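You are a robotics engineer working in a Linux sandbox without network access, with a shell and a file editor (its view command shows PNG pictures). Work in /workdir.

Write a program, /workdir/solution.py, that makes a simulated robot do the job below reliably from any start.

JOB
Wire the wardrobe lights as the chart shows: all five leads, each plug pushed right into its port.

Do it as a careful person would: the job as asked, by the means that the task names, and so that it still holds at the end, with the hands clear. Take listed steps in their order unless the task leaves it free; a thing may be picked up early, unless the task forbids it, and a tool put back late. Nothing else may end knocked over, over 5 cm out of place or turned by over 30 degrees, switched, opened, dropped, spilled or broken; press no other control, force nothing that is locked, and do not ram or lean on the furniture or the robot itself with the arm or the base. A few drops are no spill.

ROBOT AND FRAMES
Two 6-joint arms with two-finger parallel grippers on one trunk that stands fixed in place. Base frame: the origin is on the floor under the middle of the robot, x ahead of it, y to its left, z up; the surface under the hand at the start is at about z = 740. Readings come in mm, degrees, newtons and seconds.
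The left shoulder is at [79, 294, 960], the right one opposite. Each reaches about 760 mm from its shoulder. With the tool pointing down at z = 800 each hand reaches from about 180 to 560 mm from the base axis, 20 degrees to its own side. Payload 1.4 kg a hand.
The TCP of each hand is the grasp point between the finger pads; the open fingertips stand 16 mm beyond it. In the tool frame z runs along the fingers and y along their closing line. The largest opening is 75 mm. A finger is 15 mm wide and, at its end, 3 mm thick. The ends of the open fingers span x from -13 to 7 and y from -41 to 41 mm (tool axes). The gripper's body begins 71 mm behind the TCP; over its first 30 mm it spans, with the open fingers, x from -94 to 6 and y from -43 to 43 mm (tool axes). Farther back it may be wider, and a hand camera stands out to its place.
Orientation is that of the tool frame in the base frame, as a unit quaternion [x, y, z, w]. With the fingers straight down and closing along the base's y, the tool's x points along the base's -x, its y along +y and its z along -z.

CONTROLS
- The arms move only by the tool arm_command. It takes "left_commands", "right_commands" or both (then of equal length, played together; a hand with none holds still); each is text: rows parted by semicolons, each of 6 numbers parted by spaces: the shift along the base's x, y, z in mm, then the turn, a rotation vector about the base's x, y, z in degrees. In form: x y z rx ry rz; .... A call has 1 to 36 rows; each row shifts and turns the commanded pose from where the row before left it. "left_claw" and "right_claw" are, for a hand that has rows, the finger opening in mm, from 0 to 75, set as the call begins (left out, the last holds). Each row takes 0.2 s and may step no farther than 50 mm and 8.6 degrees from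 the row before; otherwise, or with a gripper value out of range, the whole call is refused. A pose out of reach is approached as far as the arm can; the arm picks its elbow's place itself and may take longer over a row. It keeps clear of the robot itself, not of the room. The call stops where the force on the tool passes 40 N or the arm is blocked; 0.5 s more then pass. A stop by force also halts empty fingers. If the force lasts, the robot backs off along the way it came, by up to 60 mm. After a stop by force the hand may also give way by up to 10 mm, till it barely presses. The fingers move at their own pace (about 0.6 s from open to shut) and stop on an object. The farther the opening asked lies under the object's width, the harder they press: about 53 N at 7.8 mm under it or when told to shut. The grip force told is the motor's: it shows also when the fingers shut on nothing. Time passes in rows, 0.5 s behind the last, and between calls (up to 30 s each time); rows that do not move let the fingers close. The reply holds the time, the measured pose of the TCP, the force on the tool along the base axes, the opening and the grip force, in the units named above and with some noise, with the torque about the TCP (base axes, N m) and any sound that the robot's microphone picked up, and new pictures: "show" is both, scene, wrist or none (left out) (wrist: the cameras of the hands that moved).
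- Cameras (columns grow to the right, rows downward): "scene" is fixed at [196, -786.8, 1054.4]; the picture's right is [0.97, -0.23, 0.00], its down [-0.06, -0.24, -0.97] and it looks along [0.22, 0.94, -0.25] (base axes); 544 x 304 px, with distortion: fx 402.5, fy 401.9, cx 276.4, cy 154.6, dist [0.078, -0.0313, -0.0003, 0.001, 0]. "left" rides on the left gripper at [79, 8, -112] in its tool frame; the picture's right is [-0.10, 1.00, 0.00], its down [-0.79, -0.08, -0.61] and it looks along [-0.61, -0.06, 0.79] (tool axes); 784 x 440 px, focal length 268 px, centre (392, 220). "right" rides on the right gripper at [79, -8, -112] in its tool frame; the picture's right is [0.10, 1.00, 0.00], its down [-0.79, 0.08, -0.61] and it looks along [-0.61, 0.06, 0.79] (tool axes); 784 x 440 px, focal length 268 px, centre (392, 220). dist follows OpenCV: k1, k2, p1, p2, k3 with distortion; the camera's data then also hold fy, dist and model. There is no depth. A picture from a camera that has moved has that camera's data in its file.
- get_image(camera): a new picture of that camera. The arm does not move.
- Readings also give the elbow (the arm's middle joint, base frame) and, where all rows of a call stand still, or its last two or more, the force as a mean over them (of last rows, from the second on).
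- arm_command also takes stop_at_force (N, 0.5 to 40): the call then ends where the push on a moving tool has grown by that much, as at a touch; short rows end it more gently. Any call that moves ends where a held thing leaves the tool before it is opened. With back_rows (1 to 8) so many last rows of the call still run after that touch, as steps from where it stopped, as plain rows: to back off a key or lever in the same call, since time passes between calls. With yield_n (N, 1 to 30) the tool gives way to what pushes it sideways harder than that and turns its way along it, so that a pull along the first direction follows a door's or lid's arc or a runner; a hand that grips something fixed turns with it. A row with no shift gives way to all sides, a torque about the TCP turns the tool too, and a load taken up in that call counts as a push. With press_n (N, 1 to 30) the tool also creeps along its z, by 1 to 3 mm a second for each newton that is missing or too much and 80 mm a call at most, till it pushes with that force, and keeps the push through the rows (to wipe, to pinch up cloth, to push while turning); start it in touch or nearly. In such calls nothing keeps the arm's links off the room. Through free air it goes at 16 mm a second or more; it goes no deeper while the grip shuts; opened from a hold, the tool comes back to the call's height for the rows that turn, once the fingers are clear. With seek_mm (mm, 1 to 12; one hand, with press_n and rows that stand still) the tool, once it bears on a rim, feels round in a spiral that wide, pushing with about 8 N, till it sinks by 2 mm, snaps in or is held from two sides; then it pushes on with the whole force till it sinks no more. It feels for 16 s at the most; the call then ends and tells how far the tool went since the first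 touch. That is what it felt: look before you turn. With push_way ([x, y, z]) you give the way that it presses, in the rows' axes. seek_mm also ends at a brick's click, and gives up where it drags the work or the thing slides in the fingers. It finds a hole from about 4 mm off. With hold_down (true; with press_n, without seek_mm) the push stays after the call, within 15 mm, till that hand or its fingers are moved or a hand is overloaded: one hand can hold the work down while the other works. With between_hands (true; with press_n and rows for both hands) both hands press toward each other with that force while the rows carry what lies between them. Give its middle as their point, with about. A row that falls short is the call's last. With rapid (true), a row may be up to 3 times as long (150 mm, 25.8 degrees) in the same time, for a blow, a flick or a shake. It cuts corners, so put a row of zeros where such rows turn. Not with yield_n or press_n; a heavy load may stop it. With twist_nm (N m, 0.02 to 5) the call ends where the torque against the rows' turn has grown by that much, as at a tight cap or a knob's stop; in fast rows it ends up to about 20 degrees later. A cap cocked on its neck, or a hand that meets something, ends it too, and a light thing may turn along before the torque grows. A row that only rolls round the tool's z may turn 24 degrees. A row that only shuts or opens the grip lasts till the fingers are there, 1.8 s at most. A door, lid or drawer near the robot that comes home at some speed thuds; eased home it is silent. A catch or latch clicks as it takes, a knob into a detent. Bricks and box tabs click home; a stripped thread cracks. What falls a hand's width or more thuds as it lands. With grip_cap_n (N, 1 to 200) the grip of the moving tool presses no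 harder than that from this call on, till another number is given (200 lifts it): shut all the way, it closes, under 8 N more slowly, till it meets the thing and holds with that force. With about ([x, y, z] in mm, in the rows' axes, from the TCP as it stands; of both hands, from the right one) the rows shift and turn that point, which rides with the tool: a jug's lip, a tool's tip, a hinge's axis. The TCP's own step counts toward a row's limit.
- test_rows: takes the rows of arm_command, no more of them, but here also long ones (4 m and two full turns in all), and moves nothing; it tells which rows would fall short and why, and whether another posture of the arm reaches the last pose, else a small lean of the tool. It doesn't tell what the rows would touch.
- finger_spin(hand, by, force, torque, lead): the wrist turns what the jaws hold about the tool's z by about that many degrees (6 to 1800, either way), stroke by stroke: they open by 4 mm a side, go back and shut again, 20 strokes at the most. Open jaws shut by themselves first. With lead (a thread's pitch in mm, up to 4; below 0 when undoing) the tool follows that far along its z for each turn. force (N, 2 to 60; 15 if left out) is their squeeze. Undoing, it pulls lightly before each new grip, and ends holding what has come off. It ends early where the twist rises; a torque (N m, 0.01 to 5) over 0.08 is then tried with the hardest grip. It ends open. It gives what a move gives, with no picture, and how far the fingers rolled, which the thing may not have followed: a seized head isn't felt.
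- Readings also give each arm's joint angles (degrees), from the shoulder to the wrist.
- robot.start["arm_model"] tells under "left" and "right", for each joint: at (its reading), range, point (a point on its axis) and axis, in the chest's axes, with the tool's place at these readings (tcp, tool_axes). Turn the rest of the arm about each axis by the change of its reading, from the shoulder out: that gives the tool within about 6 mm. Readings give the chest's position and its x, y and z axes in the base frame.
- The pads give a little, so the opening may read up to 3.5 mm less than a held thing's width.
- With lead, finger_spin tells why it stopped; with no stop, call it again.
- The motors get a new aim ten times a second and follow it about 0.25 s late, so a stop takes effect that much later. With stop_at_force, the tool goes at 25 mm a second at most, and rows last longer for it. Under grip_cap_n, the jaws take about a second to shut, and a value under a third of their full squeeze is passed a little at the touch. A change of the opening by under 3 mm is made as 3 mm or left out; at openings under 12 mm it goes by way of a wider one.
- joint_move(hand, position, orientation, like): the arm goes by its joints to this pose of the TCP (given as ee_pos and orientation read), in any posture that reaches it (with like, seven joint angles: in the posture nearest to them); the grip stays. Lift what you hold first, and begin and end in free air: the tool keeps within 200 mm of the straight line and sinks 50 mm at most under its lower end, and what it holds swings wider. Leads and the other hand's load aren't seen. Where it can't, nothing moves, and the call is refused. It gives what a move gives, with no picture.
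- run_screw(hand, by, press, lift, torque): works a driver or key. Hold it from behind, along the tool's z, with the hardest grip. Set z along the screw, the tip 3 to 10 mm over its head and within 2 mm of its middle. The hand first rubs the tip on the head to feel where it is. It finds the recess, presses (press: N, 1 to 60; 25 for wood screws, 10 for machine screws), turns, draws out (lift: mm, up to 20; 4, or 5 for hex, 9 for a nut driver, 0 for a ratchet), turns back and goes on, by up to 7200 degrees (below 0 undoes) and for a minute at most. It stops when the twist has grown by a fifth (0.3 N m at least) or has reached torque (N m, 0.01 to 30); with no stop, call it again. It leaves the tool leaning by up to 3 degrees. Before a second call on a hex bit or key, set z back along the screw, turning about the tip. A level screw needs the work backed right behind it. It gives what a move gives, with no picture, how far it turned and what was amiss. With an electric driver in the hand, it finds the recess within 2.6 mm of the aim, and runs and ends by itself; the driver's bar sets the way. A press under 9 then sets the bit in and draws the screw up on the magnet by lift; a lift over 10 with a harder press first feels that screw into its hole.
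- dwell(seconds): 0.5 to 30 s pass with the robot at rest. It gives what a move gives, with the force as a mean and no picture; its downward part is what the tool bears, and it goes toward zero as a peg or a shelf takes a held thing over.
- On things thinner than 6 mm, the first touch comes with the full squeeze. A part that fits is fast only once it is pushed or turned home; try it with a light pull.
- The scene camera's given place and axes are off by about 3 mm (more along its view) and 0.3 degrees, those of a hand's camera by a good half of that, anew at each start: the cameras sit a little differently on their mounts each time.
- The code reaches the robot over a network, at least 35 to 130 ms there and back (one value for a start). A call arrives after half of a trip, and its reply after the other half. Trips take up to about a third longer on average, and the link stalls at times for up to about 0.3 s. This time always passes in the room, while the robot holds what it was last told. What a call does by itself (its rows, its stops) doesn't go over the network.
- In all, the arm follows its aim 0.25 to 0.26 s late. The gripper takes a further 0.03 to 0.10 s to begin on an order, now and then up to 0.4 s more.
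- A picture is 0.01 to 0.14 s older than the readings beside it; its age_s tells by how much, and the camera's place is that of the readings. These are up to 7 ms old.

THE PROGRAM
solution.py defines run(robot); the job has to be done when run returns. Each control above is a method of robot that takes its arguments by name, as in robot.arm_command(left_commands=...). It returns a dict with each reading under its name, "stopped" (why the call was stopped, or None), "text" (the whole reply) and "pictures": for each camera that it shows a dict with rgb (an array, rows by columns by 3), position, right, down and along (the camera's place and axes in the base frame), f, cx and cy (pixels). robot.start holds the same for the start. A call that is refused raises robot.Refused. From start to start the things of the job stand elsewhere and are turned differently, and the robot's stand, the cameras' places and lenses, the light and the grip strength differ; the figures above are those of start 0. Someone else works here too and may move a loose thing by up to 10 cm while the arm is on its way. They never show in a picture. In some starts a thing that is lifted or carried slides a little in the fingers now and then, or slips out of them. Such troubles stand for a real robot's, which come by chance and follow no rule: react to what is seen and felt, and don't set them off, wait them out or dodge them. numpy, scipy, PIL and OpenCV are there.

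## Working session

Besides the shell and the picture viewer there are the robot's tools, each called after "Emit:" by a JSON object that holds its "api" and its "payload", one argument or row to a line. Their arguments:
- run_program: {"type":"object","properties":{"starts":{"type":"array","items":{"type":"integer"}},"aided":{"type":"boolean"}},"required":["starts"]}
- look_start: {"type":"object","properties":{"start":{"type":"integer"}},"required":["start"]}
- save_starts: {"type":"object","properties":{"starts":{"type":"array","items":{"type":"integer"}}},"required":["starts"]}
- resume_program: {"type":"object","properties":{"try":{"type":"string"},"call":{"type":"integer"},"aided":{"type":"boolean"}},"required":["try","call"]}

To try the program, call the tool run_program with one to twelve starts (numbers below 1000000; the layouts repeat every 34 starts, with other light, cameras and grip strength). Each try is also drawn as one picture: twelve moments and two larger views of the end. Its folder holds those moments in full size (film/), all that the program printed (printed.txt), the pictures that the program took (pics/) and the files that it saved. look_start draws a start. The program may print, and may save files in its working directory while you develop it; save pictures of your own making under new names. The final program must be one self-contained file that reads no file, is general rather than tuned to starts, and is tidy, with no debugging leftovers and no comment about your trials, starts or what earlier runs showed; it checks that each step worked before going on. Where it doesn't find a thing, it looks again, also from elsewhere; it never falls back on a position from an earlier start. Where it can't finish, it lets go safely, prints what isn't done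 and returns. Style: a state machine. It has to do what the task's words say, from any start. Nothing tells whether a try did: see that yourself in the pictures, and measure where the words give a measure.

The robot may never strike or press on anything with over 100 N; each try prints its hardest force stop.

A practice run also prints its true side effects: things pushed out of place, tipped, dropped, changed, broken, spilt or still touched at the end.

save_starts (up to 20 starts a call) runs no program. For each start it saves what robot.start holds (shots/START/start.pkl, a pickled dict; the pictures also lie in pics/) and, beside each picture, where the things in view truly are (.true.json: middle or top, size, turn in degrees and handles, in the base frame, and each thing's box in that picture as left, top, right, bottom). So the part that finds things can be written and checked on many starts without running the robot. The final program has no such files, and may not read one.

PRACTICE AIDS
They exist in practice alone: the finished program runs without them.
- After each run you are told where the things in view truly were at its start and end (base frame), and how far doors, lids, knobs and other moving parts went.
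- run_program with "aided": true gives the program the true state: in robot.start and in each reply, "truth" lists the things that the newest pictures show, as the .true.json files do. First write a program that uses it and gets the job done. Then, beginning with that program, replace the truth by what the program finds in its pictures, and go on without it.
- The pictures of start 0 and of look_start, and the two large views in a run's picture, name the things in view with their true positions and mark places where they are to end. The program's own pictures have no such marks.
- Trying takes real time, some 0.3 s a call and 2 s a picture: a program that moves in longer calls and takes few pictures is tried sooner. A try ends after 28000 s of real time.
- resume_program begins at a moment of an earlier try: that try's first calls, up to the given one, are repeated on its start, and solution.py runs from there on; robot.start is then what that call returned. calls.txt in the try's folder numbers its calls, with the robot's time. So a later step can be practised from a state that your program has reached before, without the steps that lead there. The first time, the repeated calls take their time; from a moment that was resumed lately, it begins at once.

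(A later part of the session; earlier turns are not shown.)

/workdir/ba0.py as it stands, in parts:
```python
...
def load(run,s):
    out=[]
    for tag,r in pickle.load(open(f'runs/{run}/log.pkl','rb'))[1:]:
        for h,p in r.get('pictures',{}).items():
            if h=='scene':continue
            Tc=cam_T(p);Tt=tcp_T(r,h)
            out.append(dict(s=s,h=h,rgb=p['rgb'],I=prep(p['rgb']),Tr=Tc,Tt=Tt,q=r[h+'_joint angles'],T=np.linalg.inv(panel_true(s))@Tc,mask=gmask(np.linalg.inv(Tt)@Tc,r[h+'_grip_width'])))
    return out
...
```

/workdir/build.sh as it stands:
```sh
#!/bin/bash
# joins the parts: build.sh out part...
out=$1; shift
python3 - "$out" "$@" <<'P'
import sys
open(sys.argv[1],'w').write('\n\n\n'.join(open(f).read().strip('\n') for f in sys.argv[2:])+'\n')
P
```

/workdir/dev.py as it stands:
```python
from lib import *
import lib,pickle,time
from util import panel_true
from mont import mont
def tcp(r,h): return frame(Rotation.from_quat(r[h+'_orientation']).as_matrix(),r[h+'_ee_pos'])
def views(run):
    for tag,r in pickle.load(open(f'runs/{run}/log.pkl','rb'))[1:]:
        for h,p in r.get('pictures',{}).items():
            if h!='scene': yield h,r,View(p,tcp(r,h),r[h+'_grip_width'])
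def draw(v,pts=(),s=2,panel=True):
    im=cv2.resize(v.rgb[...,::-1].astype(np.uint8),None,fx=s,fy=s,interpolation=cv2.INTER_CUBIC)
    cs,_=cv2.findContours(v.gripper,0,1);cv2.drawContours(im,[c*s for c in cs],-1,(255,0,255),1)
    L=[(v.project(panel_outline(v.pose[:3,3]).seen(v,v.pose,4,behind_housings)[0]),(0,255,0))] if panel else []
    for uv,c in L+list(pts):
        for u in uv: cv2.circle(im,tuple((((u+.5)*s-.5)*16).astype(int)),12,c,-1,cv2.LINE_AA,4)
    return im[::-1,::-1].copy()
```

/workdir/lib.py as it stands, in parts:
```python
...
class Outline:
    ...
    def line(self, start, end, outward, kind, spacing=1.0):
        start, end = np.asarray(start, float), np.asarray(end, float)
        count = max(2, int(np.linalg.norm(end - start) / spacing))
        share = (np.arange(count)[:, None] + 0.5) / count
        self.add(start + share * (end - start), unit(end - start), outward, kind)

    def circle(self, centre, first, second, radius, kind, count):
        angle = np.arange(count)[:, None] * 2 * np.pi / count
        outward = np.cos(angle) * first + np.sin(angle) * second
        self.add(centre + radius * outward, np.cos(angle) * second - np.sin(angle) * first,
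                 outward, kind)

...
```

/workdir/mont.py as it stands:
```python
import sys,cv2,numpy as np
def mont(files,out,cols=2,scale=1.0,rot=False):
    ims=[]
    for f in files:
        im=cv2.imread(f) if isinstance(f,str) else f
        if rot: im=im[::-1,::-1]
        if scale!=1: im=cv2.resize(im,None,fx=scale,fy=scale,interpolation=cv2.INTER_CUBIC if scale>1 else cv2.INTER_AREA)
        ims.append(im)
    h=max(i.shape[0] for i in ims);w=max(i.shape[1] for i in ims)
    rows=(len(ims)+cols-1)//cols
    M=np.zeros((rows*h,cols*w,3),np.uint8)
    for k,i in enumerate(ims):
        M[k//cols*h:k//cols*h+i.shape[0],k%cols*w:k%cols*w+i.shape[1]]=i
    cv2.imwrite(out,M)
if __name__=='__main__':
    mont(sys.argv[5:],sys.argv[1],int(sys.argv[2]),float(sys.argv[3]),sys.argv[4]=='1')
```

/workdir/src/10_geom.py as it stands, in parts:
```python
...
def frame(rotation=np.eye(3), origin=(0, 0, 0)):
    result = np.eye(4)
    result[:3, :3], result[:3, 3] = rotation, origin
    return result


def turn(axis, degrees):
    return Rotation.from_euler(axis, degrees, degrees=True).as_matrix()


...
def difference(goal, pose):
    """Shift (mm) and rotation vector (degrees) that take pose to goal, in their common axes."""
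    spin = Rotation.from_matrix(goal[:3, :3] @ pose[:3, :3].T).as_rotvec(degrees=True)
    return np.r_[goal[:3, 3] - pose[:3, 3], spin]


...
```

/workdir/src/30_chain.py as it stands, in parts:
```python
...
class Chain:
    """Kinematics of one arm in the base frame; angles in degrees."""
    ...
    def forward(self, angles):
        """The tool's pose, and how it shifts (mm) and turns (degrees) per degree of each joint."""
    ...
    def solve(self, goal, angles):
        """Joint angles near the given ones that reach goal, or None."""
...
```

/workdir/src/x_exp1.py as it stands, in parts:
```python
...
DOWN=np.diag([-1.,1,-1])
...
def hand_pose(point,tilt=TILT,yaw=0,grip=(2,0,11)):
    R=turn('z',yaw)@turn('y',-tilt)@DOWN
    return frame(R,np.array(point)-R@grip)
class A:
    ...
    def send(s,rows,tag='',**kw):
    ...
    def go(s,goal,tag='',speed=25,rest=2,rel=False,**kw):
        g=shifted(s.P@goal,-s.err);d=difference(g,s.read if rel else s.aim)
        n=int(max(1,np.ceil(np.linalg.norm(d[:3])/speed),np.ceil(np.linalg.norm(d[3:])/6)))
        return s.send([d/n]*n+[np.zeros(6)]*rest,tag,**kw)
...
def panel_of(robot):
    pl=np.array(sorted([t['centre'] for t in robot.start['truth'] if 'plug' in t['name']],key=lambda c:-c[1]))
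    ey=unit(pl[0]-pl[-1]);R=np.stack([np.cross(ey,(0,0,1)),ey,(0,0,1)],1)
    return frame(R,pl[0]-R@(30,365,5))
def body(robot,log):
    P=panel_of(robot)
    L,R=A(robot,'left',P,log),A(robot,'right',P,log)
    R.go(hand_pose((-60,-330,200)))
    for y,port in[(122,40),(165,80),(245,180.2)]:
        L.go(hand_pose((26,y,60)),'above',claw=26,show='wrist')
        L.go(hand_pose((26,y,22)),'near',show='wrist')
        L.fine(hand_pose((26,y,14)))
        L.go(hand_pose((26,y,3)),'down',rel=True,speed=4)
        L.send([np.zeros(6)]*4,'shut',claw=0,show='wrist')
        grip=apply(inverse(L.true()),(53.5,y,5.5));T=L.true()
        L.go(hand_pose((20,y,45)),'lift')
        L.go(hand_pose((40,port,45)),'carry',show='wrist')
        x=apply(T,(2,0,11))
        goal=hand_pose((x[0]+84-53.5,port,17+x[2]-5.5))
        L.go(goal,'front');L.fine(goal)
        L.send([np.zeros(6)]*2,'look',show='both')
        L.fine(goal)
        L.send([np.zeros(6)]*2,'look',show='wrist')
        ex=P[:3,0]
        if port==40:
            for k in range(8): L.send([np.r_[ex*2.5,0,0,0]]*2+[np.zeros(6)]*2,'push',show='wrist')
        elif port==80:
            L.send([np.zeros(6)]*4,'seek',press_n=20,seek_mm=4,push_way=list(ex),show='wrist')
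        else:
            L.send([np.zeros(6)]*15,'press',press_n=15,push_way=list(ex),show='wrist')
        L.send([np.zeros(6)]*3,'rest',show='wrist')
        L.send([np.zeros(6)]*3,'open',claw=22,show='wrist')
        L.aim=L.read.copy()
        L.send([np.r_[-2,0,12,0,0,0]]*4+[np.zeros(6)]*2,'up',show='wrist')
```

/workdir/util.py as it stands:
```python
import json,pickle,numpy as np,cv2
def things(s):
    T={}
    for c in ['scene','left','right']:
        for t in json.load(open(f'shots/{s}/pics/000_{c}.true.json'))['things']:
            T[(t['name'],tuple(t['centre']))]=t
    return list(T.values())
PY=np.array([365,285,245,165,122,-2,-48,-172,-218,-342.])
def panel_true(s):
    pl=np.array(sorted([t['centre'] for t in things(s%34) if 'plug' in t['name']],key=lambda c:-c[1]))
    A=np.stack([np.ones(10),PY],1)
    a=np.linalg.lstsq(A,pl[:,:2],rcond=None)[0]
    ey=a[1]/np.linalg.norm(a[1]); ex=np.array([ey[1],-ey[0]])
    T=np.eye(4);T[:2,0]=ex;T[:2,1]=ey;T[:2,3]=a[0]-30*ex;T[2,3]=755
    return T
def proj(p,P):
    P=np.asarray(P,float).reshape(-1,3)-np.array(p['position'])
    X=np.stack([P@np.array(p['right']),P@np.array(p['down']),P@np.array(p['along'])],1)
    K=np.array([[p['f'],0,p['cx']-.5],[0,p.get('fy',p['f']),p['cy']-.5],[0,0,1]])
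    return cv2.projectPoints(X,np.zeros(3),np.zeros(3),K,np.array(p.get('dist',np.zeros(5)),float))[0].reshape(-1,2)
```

View /workdir/v/a.png

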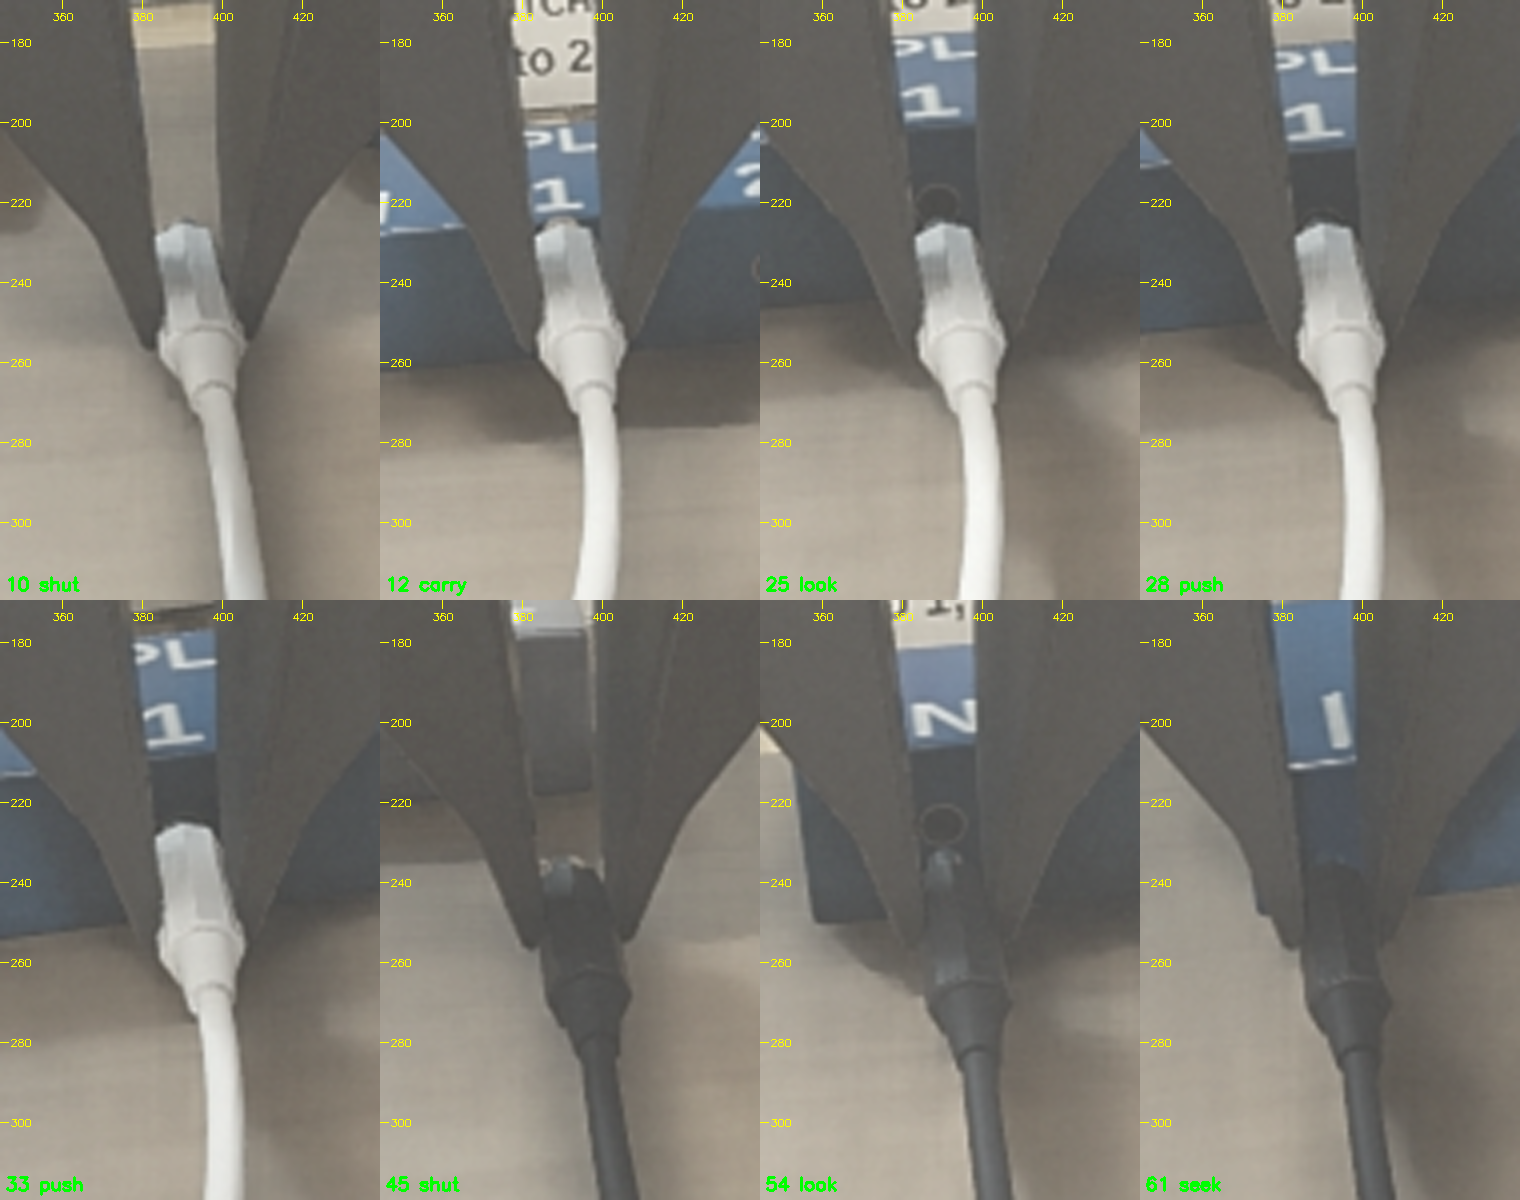

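```bash
cd /workdir; cat > t3.py <<'E'
from dev import *
np.set_printoptions(suppress=True,linewidth=220)
L=pickle.load(open('runs/006_start0/log.pkl','rb'));st=L[0][1]
c=Chain(st,'left');h='left'
for tag,r in L[24:36]+L[60:64]:
    q=np.array(r[h+'_joint angles'])[c.moving];rd=tcp(r,h);fk,J=c.forward(q)
    qc=c.solve(tag['aim'],q);qm=c.solve(rd,q)
    w=np.r_[np.array(r[h+'_mean force'])/1000*180/np.pi,r[h+'_torque']]
    print(tag['tag'],'e',(qc-qm).round(2),'tau',(J.T@w).round(2),r[h+'_torque'],'true-read',difference(panel_true(0)@tag['true'],rd).round(1))
print(L[61][1]['text'])
E
python3 t3.py
python3 - <<'E'
s=open('/workdir/src/x_exp1.py').read()
s=s[:s.index('def body')]+'''def body(robot,log):
    P=panel_of(robot)
    L,R=A(robot,'left',P,log),A(robot,'right',P,log)
    R.go(hand_pose((-60,-330,200)))
    L.go(hand_pose((40,122,70)),'above',claw=0)
    c=L.chain;qc=c.solve(L.aim,L.q());q0=qc.copy()
    def play(qs,tag,rest=1):
        rows=[];a=L.aim
        for q in qs:
            g=c.forward(q)[0];rows.append(difference(g,a));a=g
        L.send(rows+[np.zeros(6)]*rest,tag)
    for sg in(np.array([1,1,1,1,1,1]),np.array([1,-1,1,-1,1,-1])):
        for a in list(np.arange(0,2.1,.25))+list(np.arange(1.75,-2.1,-.25))+list(np.arange(-1.75,0.1,.25)):
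            play([q0+sg*a],'ramp',rest=0)
    rng=np.random.default_rng(0)
    H=np.array([.35,1.0,.8,.7,.6,.5])
    for mode in range(3):
      for k in range(8):
        t=q0+rng.normal(size=6)*.4
        if mode==0: seq=[1.6,-1.45,1.3,-1.15,1,-.85,.7,-.5,.3,0]
        if mode==1: seq=np.repeat([1.4,-1.25,1.1,-.95,.8,-.6,0],2)
        if mode==2: seq=np.r_[np.linspace(-1,-3,3),np.linspace(-2.5,1,8)]
        play([t+a*H for a in seq],'dither%d'%mode)
'''
open('/workdir/src/x_exp2.py','w').write(s)
E
./build.sh solution.py src/10_geom.py src/20_vision.py src/30_chain.py src/x_exp2.py
```

```text
 fine e [-0.16 -0.79  0.41  0.33  0.22 -0.13] tau [ 0.06 -0.08 -0.59 -0.45 -0.08  0.09] [-0.06, -0.01, 0.02] true-read [-0.4  0.9 -0.2 -1.  -0.7  0.8]
look e [-0.16 -0.79  0.41  0.33  0.22 -0.13] tau [ 0.2  -0.19 -0.66 -0.49 -0.1   0.09] [-0.06, -0.05, 0.0] true-read [-0.8 -0.1 -0.7 -1.  -0.6  0.8]
push e [-0.35 -0.14 -0.64  0.46  0.25 -0.01] tau [ 0.12  0.42  0.79  0.44 -0.09  0.01] [-0.05, -0.01, 0.02] true-read [-1.5 -0.9 -0.4 -1.  -0.6  0.6]
push e [-0.36  0.39 -0.71  0.19  0.12  0.03] tau [ 0.26  0.43  0.98  0.59 -0.09 -0.03] [0.0, -0.03, 0.01] true-read [-1.4 -1.1 -0.2 -1.  -0.7  0.6]
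push e [-0.48  0.27 -0.66 -0.68  0.86  0.  ] tau [ 0.37  0.36  1.27  0.85 -0.15 -0.03] [-0.03, -0.02, 0.01] true-read [-1.7 -1.1 -0.4 -1.1 -0.6  0.6]
push e [-0.75  0.59 -1.03 -1.19  0.86 -0.09] tau [ 0.63  0.64  1.61  1.02 -0.26 -0.02] [-0.02, -0.01, 0.02] true-read [-1.9 -1.1 -0.3 -1.1 -0.6  0.6]
push e [-0.91  0.76 -1.08 -2.11  1.18 -0.18] tau [ 0.87  0.4   1.59  1.1  -0.32 -0.01] [0.0, -0.04, 0.03] true-read [-2.1 -1.1 -0.4 -1.1 -0.7  0.5]
push e [-1.11  1.01 -1.31 -2.81  1.43 -0.15] tau [ 1.09  0.07  1.84  1.44 -0.37 -0.04] [0.0, -0.07, 0.01] true-read [-2.3 -1.3 -0.4 -1.1 -0.8  0.5]
push e [-1.27  1.3  -1.59 -3.55  1.83 -0.21] tau [ 1.4  -0.13  1.82  1.51 -0.52 -0.  ] [-0.04, -0.07, 0.02] true-read [-2.2 -1.4 -0.4 -1.  -0.8  0.5]
push e [-1.38  1.37 -1.46 -4.71  2.27 -0.14] tau [ 1.46 -0.26  1.83  1.59 -0.47 -0.05] [0.02, -0.1, -0.01] true-read [-2.6 -1.4 -0.5 -1.  -0.8  0.5]
rest e [-1.38  1.37 -1.46 -4.71  2.27 -0.14] tau [ 1.48 -0.31  1.82  1.59 -0.53  0.01] [-0.03, -0.09, 0.03] true-read [-2.6 -1.4 -0.5 -1.  -0.7  0.5]
open e [-1.06  0.62 -0.53 -3.84  1.52 -0.17] tau [ 1.21 -0.18  1.37  1.18 -0.37  0.  ] [0.03, -0.09, 0.03] true-read [-2.4 -1.2 -0.4 -1.1 -0.9  0.5]
look e [ 0.93  0.32  0.87  4.25 -1.37 -0.02] tau [ 0.08 -0.38 -0.26 -0.06 -0.03  0.04] [-0.01, 0.01, 0.03] true-read [-1.2 -0.6  0.6 -1.  -0.7  0.6]
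seek e [  4.67  -9.83  21.27 -19.34   5.42   3.88] tau [ 1.31  0.05  2.79  2.42 -0.53  0.02] [-0.02, -0.11, 0.07] true-read [-4.  -1.2 -0.6 -0.8 -0.6  0.6]
rest e [  4.67  -9.83  21.27 -19.34   5.42   3.88] tau [ 1.93  0.87  3.49  2.62 -0.73  0.02] [0.02, -0.14, 0.03] true-read [-4.1 -1.2 -0.6 -0.8 -0.6  0.6]
open e [  4.58  -9.83  21.45 -19.1    6.58   3.62] tau [ 2.2   0.86  3.36  2.54 -0.84  0.07] [0.03, -0.1, 0.05] true-read [-3.9 -1.5 -0.6 -0.9 -0.7  0.6]
t: 107.1
left_ee_pos: [423.4, 117.2, 787.4]
left_orientation: [0.024, 0.996, 0.022, 0.083]
left_force: [-11.8, 1.3, 3.2]
left_mean force: [-10.64, 1.55, 4.17]
left_torque: [-0.02, -0.11, 0.07]
left_grip_width: 9.3
left_gripper_force: 52.7
left_joint angles: [26.9, 41.8, 0.0, 91.8, 38.9, 96.4, 23.7]
left_elbow: [235.1, 211.9, 1157.0]
right_ee_pos: [279.9, -303.7, 965.3]
right_orientation: [0.004, 0.977, -0.004, 0.212]
right_force: [-0.1, 0.9, 0.6]
right_mean force: [0.45, 0.19, 0.16]
right_torque: [-0.02, 0.05, 0.0]
right_grip_width: 75.1
right_gripper_force: 0.1
right_joint angles: [-0.7, -25.1, 0.0, 128.2, 52.4, 90.3, -0.3]
right_elbow: [-31.9, -298.9, 1198.9]
left joints allow a turn about the tool's z of: [140.0, -90.0]
the left tool went since the first touch: [3.3, -0.3, 11.3]
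chest position: [-0.4, -0.1, 960.0]
chest axes: [[1.0, 0.0, 0.0003], [0.0, 1.0, 0.0], [-0.0003, 0.0, 1.0]]
```

Emit:
{"api": "run_program", "payload": {
  "starts": [0,11],
  "aided": true
}}

```text
start 0: the program ran to its end; ended at 135 s after 92 calls; force stops 0; side effects: none; picture: runs/007_start0/film.png
truly, at the start (base frame, mm): red light lead middle [302.0, 351.0, 758.0]; red barrel plug middle [379.0, 390.0, 760.0], turned -90.0 degrees; red barrel plug middle [379.0, 310.0, 760.0], turned -90.0 degrees; black light lead middle [301.0, 231.0, 758.0]; black barrel plug middle [379.0, 270.0, 760.0], turned -90.0 degrees; black barrel plug middle [378.0, 190.0, 760.0], turned -90.0 degrees; white light lead middle [272.0, 86.0, 757.0]; white barrel plug middle [378.0, 147.0, 760.0], turned -90.0 degrees; white barrel plug middle [377.0, 23.0, 760.0], turned -90.0 degrees; white light lead middle [271.0, -84.0, 757.0]; white barrel plug middle [377.0, -23.0, 760.0], turned -90.0 degrees; white barrel plug middle [376.0, -147.0, 760.0], turned -90.0 degrees; white light lead middle [270.0, -254.0, 757.0]; white barrel plug middle [376.0, -193.0, 760.0], turned -90.0 degrees; white barrel plug middle [375.0, -317.0, 760.0], turned -90.0 degrees; wardrobe light panel middle [347.0, 26.0, 763.0], turned -90.0 degrees
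truly, at the end (base frame, mm): red light lead middle [302.0, 351.0, 758.0]; red barrel plug middle [379.0, 390.0, 760.0], turned -90.0 degrees; red barrel plug middle [379.0, 310.0, 760.0], turned -90.0 degrees; black light lead middle [301.0, 231.0, 758.0]; black barrel plug middle [379.0, 270.0, 760.0], turned -90.0 degrees; black barrel plug middle [378.0, 190.0, 760.0], turned -90.0 degrees; white light lead middle [272.0, 86.0, 757.0]; white barrel plug middle [378.0, 147.0, 760.0], turned -90.0 degrees; white barrel plug middle [377.0, 23.0, 760.0], turned -90.0 degrees; white light lead middle [271.0, -84.0, 757.0]; white barrel plug middle [377.0, -23.0, 760.0], turned -90.0 degrees; white barrel plug middle [376.0, -147.0, 760.0], turned -90.0 degrees; white light lead middle [270.0, -254.0, 757.0]; white barrel plug middle [376.0, -193.0, 760.0], turned -90.0 degrees; white barrel plug middle [375.0, -317.0, 760.0], turned -90.0 degrees; wardrobe light panel middle [347.0, 26.0, 763.0], turned -90.0 degrees

start 11: the program ran to its end; ended at 141 s after 92 calls; force stops 0; side effects: none; picture: runs/007_start11/film.png
truly, at the start (base frame, mm): red light lead middle [412.0, 198.0, 758.0]; red barrel plug middle [489.0, 239.0, 760.0], turned -89.0 degrees; red barrel plug middle [490.0, 159.0, 760.0], turned -89.0 degrees; black light lead middle [413.0, 78.0, 758.0]; black barrel plug middle [490.0, 119.0, 760.0], turned -89.0 degrees; black barrel plug middle [491.0, 39.0, 760.0], turned -89.0 degrees; white light lead middle [387.0, -67.0, 757.0]; white barrel plug middle [491.0, -4.0, 760.0], turned -89.0 degrees; white barrel plug middle [493.0, -128.0, 760.0], turned -89.0 degrees; white light lead middle [388.0,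 -237.0, 757.0]; white barrel plug middle [493.0, -174.0, 760.0], turned -89.0 degrees; white barrel plug middle [495.0, -298.0, 760.0], turned -89.0 degrees; white light lead middle [390.0, -407.0, 757.0]; white barrel plug middle [495.0, -344.0, 760.0], turned -89.0 degrees; white barrel plug middle [497.0, -468.0, 760.0], turned -89.0 degrees; wardrobe light panel middle [463.0, -127.0, 763.0], turned -89.0 degrees
truly, at the end (base frame, mm): red light lead middle [412.0, 198.0, 758.0]; red barrel plug middle [490.0, 159.0, 760.0], turned -89.0 degrees; black light lead middle [413.0, 78.0, 758.0]; black barrel plug middle [490.0, 119.0, 760.0], turned -89.0 degrees; black barrel plug middle [491.0, 39.0, 760.0], turned -89.0 degrees; white light lead middle [387.0, -67.0, 757.0]; white barrel plug middle [491.0, -4.0, 760.0], turned -89.0 degrees; white barrel plug middle [493.0, -128.0, 760.0], turned -89.0 degrees; white light lead middle [388.0, -237.0, 757.0]; white barrel plug middle [493.0, -174.0, 760.0], turned -89.0 degrees; white barrel plug middle [495.0, -298.0, 760.0], turned -89.0 degrees; white light lead middle [390.0, -407.0, 757.0]; white barrel plug middle [495.0, -344.0, 760.0], turned -89.0 degrees; white barrel plug middle [497.0, -468.0, 760.0], turned -89.0 degrees; wardrobe light panel middle [463.0, -127.0, 763.0], turned -89.0 degrees; wiring chart middle [764.0, -153.0, 873.0], turned -95.0 degrees
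```

```bash
cd /workdir; cat > plot.py <<'E'
import numpy as np,cv2
COL=[(200,0,0),(0,0,200),(0,140,0),(160,0,160),(0,140,200),(100,100,100)]
def plot(series,title='',size=(480,360),lim=None,line=True):
    W,H=size;im=np.full((H,W,3),255,np.uint8)
    X=np.concatenate([s[0] for s in series]);Y=np.concatenate([s[1] for s in series])
    x0,x1,y0,y1=lim or (X.min(),X.max(),Y.min(),Y.max())
    f=lambda x,y:(int(40+(x-x0)/(x1-x0+1e-9)*(W-50)),int(H-25-(y-y0)/(y1-y0+1e-9)*(H-45)))
    def ticks(a,b):
        st=10**np.floor(np.log10((b-a+1e-9)/3));st*=5 if (b-a)/st>20 else 2 if (b-a)/st>8 else 1
        return np.arange(np.ceil(a/st),np.floor(b/st)+1)*st
    for t in ticks(x0,x1): cv2.line(im,f(t,y0),f(t,y1),(225,)*3);cv2.putText(im,'%g'%round(t,4),(f(t,y0)[0]-10,H-8),0,.35,(0,0,0))
    for t in ticks(y0,y1): cv2.line(im,f(x0,t),f(x1,t),(225,)*3);cv2.putText(im,'%g'%round(t,4),(2,f(x0,t)[1]+3),0,.35,(0,0,0))
    for k,(x,y) in enumerate(series):
        P=[f(a,b) for a,b in zip(x,y)]
        if line: cv2.polylines(im,[np.array(P)],False,COL[k%6],1,cv2.LINE_AA)
        for p in P: cv2.circle(im,p,2,COL[k%6],-1)
    cv2.putText(im,title,(45,14),0,.45,(0,0,0));return im
E
cat > t4.py <<'E'
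from dev import *
from plot import plot
np.set_printoptions(suppress=True,linewidth=220)
def joints(c,r,h):
    q=np.array(r[h+'_joint angles'])[c.moving];fk,J=c.forward(q);d=difference(tcp(r,h),fk)
    W=np.array([1/.1]*3+[1/.06]*3);A=np.r_[W[:,None]*J,np.eye(6)/.045];return q+np.linalg.lstsq(A,np.r_[W*d,np.zeros(6)],rcond=None)[0]
if __name__=='__main__':
  S=[[] for _ in range(6)]
  for run in('007_start0','007_start11'):
    L=pickle.load(open(f'runs/{run}/log.pkl','rb'));c=Chain(L[0][1],'left');h='left'
    Q=np.array([joints(c,r,h) for t,r in L[2:]]);C=np.array([c.solve(t['aim'],q) for (t,r),q in zip(L[2:],Q)]);T=np.array([t['tag'] for t,r in L[2:]])
    k=T=='ramp'
    print(C[0].round(1),c.forward(Q[0])[1][:3].round(1))
    for j in range(6): S[j].append((C[k,j]-C[0,j],Q[k,j]-C[0,j]))
    for m in range(3):
        k=T==f'dither{m}';e=C[k]-Q[k];p=np.array([difference(c.forward(a)[0],c.forward(b)[0])[:3] for a,b in zip(C[k],Q[k])])
        print(m,e.mean(0).round(2),e.std(0).round(2),p.mean(0).round(1),p.std(0).round(2))
  mont([plot(S[j],f'j{j+1}') for j in range(6)],'v/a.png',3)
E
python3 t4.py
```

```text
[ 27.4  16.2 121.3  20.  101.1  24.9] [[-2.7 -1.8 -5.8 -3.7  1.3 -0. ]
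 [-5.7  0.9  2.9  1.9  2.6 -0.8]
 [-0.  -6.  -4.7 -1.   0.2  0. ]]
0 [ 0.1   0.02 -0.14 -0.06  0.14  0.07] [0.08 0.19 0.2  0.22 0.03 0.08] [ 0.9 -0.8  0.6] [0.6  0.78 0.91]
1 [ 0.09  0.22 -0.18 -0.09  0.25  0.19] [0.11 0.23 0.14 0.12 0.19 0.13] [ 1.1 -0.5 -0.3] [0.68 0.47 0.9 ]
2 [0.36 0.58 0.39 0.42 0.58 0.42] [0.05 0.14 0.15 0.16 0.11 0.06] [-5.3  1.8 -5.3] [0.63 0.36 0.49]
[ 36.7  54.3  58.4  46.9 104.8  34.6] [[-5.3 -1.7 -3.9 -3.4  1.6  0. ]
 [-7.7  1.2  2.9  2.5  2.4 -0.8]
 [-0.  -9.  -5.3 -0.9  0.3  0. ]]
0 [ 0.04  0.1  -0.37 -0.07  0.01  0.11] [0.13 0.17 0.28 0.12 0.06 0.12] [ 1.3 -1.5  1.1] [1.45 0.85 1.81]
1 [ 0.   -0.11 -0.12 -0.13  0.03  0.14] [0.1  0.24 0.44 0.3  0.09 0.11] [ 1.2 -0.9  1.7] [0.86 1.34 2.34]
2 [ 0.37  1.03 -0.02  0.22  0.58  0.43] [0.05 0.26 0.44 0.18 0.12 0.07] [-3.6  0.2 -9. ] [1.33 0.7  1.35]
```

View /workdir/v/a.png

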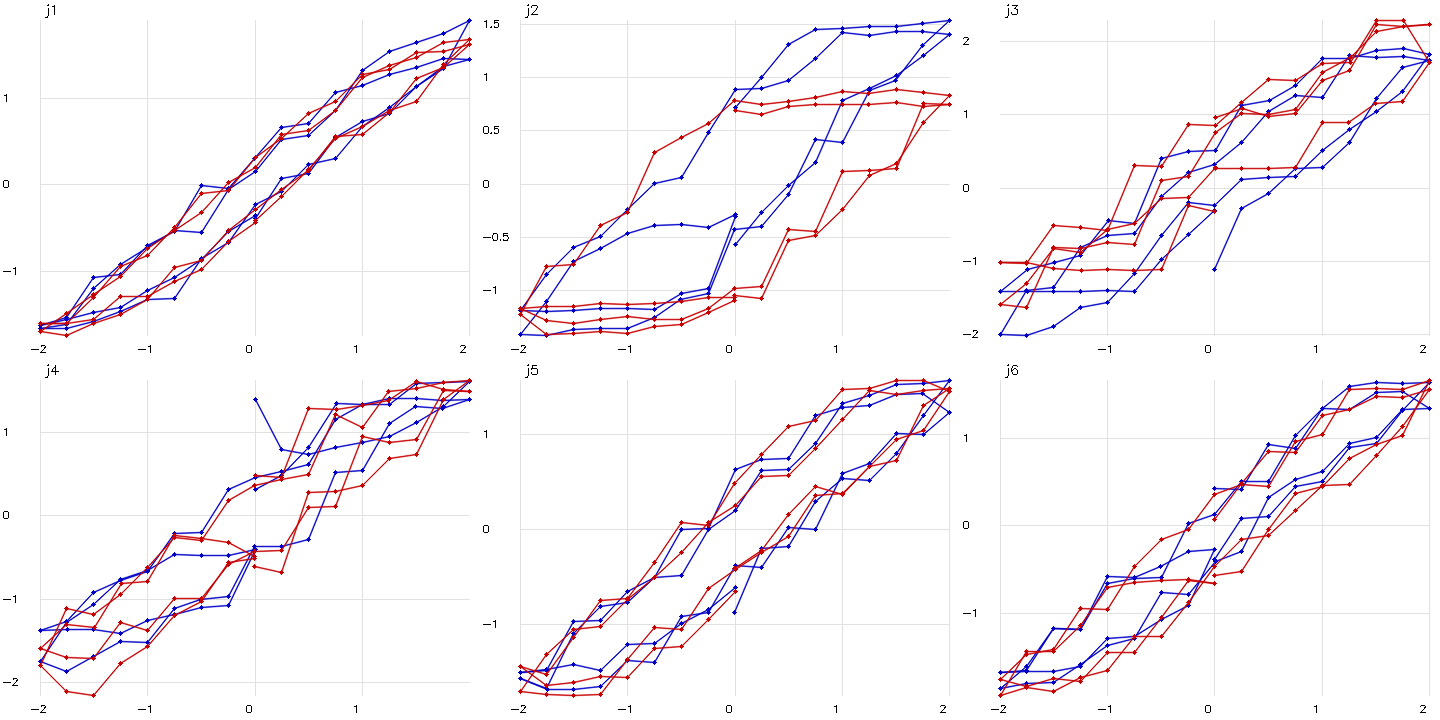

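```bash
cd /workdir; python3 - <<'E'
s=open('/workdir/src/x_exp1.py').read()
s=s[:s.index('def body')]+'''K=np.array([1.4,1.4,1.4,.35,.35,.35])
def body(robot,log):
    P=panel_of(robot)
    L,R=A(robot,'left',P,log),A(robot,'right',P,log)
    R.go(hand_pose((-60,-330,200)))
    for spot in[(10,60),(0,325)]:
        L.go(hand_pose((*spot,60)),'above',claw=0,show='wrist')
        L.go(hand_pose((*spot,20)),'above',claw=0)
        L.go(hand_pose((*spot,0)),'down',speed=5,show='wrist')
        c=L.chain;q0=c.solve(L.read,L.q());J=c.forward(q0)[1]
        def load(F,tag,n=4,**kw):
            qc=c.solve(L.aim,L.q());t=q0+J[:3].T@np.array(F)*(180/np.pi/1000)/K
            rows=[];a=L.aim
            for k in range(n):
                g=c.forward(qc+(t-qc)*(k+1)/n)[0];rows.append(difference(g,a));a=g
            L.send(rows+[np.zeros(6)]*4,tag+str(F),**kw)
        for F in[(0,0,-8),(0,0,-16),(0,0,-22),(4,0,-22),(8,0,-22),(4,0,-22),(0,0,-22),(-4,0,-22),(-8,0,-22),(-4,0,-22),(0,0,-22),(0,4,-22),(0,8,-22),(0,4,-22),(0,0,-22),(0,-4,-22),(0,-8,-22),(0,-4,-22),(0,0,-22),(0,0,-12),(0,0,0)]:
            load(F,'load',show='wrist' if max(abs(F[0]),abs(F[1]))==8 or F==(0,0,-16) else 'none')
        L.go(hand_pose((*spot,60)),'above',claw=0)
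    L.go(hand_pose((-20,250,150),tilt=15),'side',claw=30)
    Rr=np.array([[0,0,0.]]*3)
    R.go(frame(turn('z',90)@turn('y',-45)@DOWN,(-10,95,170)),'look',show='wrist',claw=75)
'''
open('/workdir/src/x_exp3.py','w').write(s)
E
./build.sh solution.py src/10_geom.py src/20_vision.py src/30_chain.py src/x_exp3.py
```

```text
(no output)
```

Emit:
{"api": "run_program", "payload": {
  "starts": [0],
  "aided": true
}}

```text
start 0: the program ran to its end; ended at 115 s after 53 calls; force stops 1, the hardest at 40 N; side effects: none; picture: runs/008_start0/film.png
truly, at the start (base frame, mm): red light lead middle [302.0, 351.0, 758.0]; red barrel plug middle [379.0, 390.0, 760.0], turned -90.0 degrees; red barrel plug middle [379.0, 310.0, 760.0], turned -90.0 degrees; black light lead middle [301.0, 231.0, 758.0]; black barrel plug middle [379.0, 270.0, 760.0], turned -90.0 degrees; black barrel plug middle [378.0, 190.0, 760.0], turned -90.0 degrees; white light lead middle [272.0, 86.0, 757.0]; white barrel plug middle [378.0, 147.0, 760.0], turned -90.0 degrees; white barrel plug middle [377.0, 23.0, 760.0], turned -90.0 degrees; white light lead middle [271.0, -84.0, 757.0]; white barrel plug middle [377.0, -23.0, 760.0], turned -90.0 degrees; white barrel plug middle [376.0, -147.0, 760.0], turned -90.0 degrees; white light lead middle [270.0, -254.0, 757.0]; white barrel plug middle [376.0, -193.0, 760.0], turned -90.0 degrees; white barrel plug middle [375.0, -317.0, 760.0], turned -90.0 degrees; wardrobe light panel middle [347.0, 26.0, 763.0], turned -90.0 degrees
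truly, at the end (base frame, mm): red light lead middle [302.0, 351.0, 758.0]; red barrel plug middle [379.0, 390.0, 760.0], turned -90.0 degrees; red barrel plug middle [379.0, 310.0, 760.0], turned -90.0 degrees; black light lead middle [301.0, 231.0, 758.0]; black barrel plug middle [379.0, 270.0, 760.0], turned -90.0 degrees; black barrel plug middle [378.0, 190.0, 760.0], turned -90.0 degrees; white light lead middle [272.0, 86.0, 757.0]; white barrel plug middle [378.0, 147.0, 760.0], turned -90.0 degrees; white barrel plug middle [377.0, 23.0, 760.0], turned -90.0 degrees; white light lead middle [271.0, -84.0, 757.0]; white barrel plug middle [377.0, -23.0, 760.0], turned -90.0 degrees; white barrel plug middle [376.0, -147.0, 760.0], turned -90.0 degrees; white light lead middle [270.0, -254.0, 757.0]; white barrel plug middle [376.0, -193.0, 760.0], turned -90.0 degrees; white barrel plug middle [375.0, -317.0, 760.0], turned -90.0 degrees; wardrobe light panel middle [347.0, 26.0, 763.0], turned -90.0 degrees
```

```bash
cd /workdir; cat $(ls -d runs/* | tail -1)/out.txt | cut -c1-170 | sed -n '2,26p;50,60p'
```

```text
2 above t 5.6 G [11.3 58.5 66.8] [-1.7 -0.9  0.8] e [ 0.17  0.71  0.78 -1.03  0.49  0.05] F [0.32, 0.76, 1.0] w 0.0 0.67  
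3 above t 7.2 G [11.1 58.2 27.2] [-0.8 -0.   0.4] e [ 0.16  1.04  0.46 -1.12  0.47 -0.45] F [0.22, -0.2, 0.69] w 0.0 0  
4 down t 9.0 G [13.1 57.3  6.7] [-0.7  0.3  0.1] e [ 0.32  0.65  0.64 -0.73  0.5  -0.03] F [-0.47, -0.11, 4.19] w 0.0 0.61  
5 load(0, 0, -8) t 11.3 G [12.5 57.6  6.2] [-0.7  0.4 -0. ] e [ 0.02  1.76  1.27  1.22 -0.3   0.13] F [-0.88, 0.4, 8.43] w 0.0 0  
6 load(0, 0, -16) t 13.5 G [13.  57.3  6.5] [-0.7  0.4 -0. ] e [ 0.04  2.97  2.83  2.53 -0.65  0.15] F [-2.26, 0.54, 17.02] w 0.0 0.59  
7 load(0, 0, -22) t 15.8 G [12.4 57.6  5.9] [-0.7  0.4 -0. ] e [ 0.01  3.77  3.83  3.99 -0.95  0.18] F [-2.05, 0.98, 22.94] w 0.0 0  
8 load(4, 0, -22) t 18.3 G [13.4 58.1  6.4] [-0.6  0.1  0.1] e [-0.51  4.03  2.81  1.37 -0.05  0.12] F [-4.39, 0.43, 21.66] w 0.0 0  
9 load(8, 0, -22) t 20.5 G [12.9 57.2  6.3] [-0.8  0.3 -0. ] e [-1.02  4.    1.77 -0.84  1.11  0.08] F [-6.92, 1.17, 19.92] w 0.0 0.59  
10 load(4, 0, -22) t 22.8 G [12.2 57.4  6.1] [-0.8  0.4 -0. ] e [-0.42  4.01  2.73  1.54  0.04  0.08] F [-4.68, 0.57, 21.22] w 0.0 0  
11 load(0, 0, -22) t 25.0 G [10.9 56.8  5.9] [-0.9  0.5 -0.3] e [ 0.02  3.85  3.63  4.27 -0.92  0.2 ] F [-2.38, 1.37, 22.93] w 0.0 0  
12 load(-4, 0, -22) t 27.2 G [ 6.5 57.4  4.2] [-0.5  1.  -0.7] e [ 0.26  3.7   4.13  6.88 -1.96  0.36] F [-0.79, 1.04, 24.46] w 0.0 0  
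13 load(-8, 0, -22) t 28.4 G [12.8 57.4  6.4] [-0.7 -0.3 -0.1] e [ 0.61  3.18  4.93 10.13 -3.24  0.51] F [-0.6, 0.4, 23.8] w 0.0 0.6  
14 load(-4, 0, -22) t 30.7 G [17.3 56.8  8. ] [-1.  -0.9  0.2] e [ 0.37  3.54  4.34  7.52 -2.27  0.44] F [-2.28, 1.09, 23.69] w 0.0 0  
15 load(0, 0, -22) t 32.9 G [18.9 57.1  8.5] [-0.9 -1.   0.4] e [-0.05  3.88  3.56  4.49 -1.31  0.39] F [-4.33, 1.11, 22.6] w 0.0 0  
16 load(0, 4, -22) t 35.1 G [18.9 58.4  8.1] [-0.7 -0.9  0.5] e [-0.7   3.52  4.44  6.56 -0.01 -0.16] F [-4.25, -2.19, 24.37] w 0.0 0  
17 load(0, 8, -22) t 37.3 G [13.1 57.4  6.7] [-1.2  0.4 -0.1] e [-1.05  3.34  4.64  8.88  2.05 -0.64] F [-4.88, -4.15, 24.63] w 0.0 0.58  
18 load(0, 4, -22) t 39.6 G [15.7 54.3  8.3] [-1.7 -0.1 -0.1] e [-0.44  3.63  4.26  6.78  0.7  -0.21] F [-4.31, -0.36, 24.0] w 0.0 0  
19 load(0, 0, -22) t 41.8 G [15.4 53.1  8.5] [-1.7  0.1 -0.2] e [ 0.21  3.78  3.86  4.03 -0.6   0.3 ] F [-4.18, 1.58, 23.65] w 0.0 0  
20 load(0, -4, -22) t 44.0 G [14.5 50.4  8.6] [-1.7  0.1 -0.5] e [ 0.63  3.84  3.22  1.84 -2.09  0.71] F [-4.72, 4.13, 23.27] w 0.0 0  
21 load(0, -8, -22) t 46.2 G [13.  57.   6.6] [-0.4  0.6 -0.3] e [ 1.26  3.72  2.64 -0.29 -3.7   1.38] F [-3.49, 5.48, 22.03] w 0.0 0.58  
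22 load(0, -4, -22) t 48.5 G [13.1 58.2  6.6] [-0.1  0.6 -0.3] e [ 0.47  3.69  3.55  1.42 -2.43  1.07] F [-4.12, 3.54, 22.77] w 0.0 0  
23 load(0, 0, -22) t 50.7 G [14.6 60.7  6.5] [0.2 0.5 0.1] e [-0.03  3.53  4.37  3.46 -1.25  0.54] F [-3.67, 0.69, 23.8] w 0.0 0  
24 load(0, 0, -12) t 52.9 G [15.2 60.3  7.3] [0.1 0.2 0.2] e [-0.09  2.27  2.22  1.79 -0.93  0.35] F [-3.51, 1.25, 14.64] w 0.0 0  
25 load(0, 0, 0) t 55.1 G [22.3 55.   9.5] [-1.1 -1.2  0.3] e [-0.02 -0.34  0.41  1.53 -0.28  0.26] F [-1.63, 0.72, 1.56] w 0.0 0  
26 above t 56.7 G [19.9 55.7 54.6] [-0.9 -1.1  0.2] e [ 0.44 -1.66  0.58  2.56  0.08  0.26] F [0.83, 0.16, -1.29] w 0.0 0  
50 load(0, 0, 0) t 107.0 G [ 20.8 321.6   9. ] [-0.8 -3.8  1.7] e [-0.29 -0.55  0.5   0.99  0.12 -1.3 ] F [0.0, 0.4, 0.5] w 0.0 0 stopped in row 4 (left hand): the force 
51 above t 108.7 G [  2.5 319.8  55.3] [-0.9 -0.3  0.9] e [-0.68 -1.06 -0.31  1.62  0.18 -1.85] F [-0.69, -0.41, -1.15] w 0.0 0  ['stops so far: 1, the hardest at 40 N']
52 side t 110.7 G [-16.3 248.  145.2] [-0.4  9.6  0.4] e [-0.1  -0.76 -0.41  1.58  0.2  -0.65] F [-0.39, 0.62, -1.31] w 29.9 0  ['stops so far: 1, the hardest at 40 N']
53 look t 115.3 G [ -0.9  83.5 150.5] [ 13.  -13.6  90.8] e [-0.3   0.77 -0.82  0.65 -1.55 -0.79] F [-1.73, -2.34, -0.63] w 75.1 0.58  ['stops so far: 1, the hardest at 4
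```

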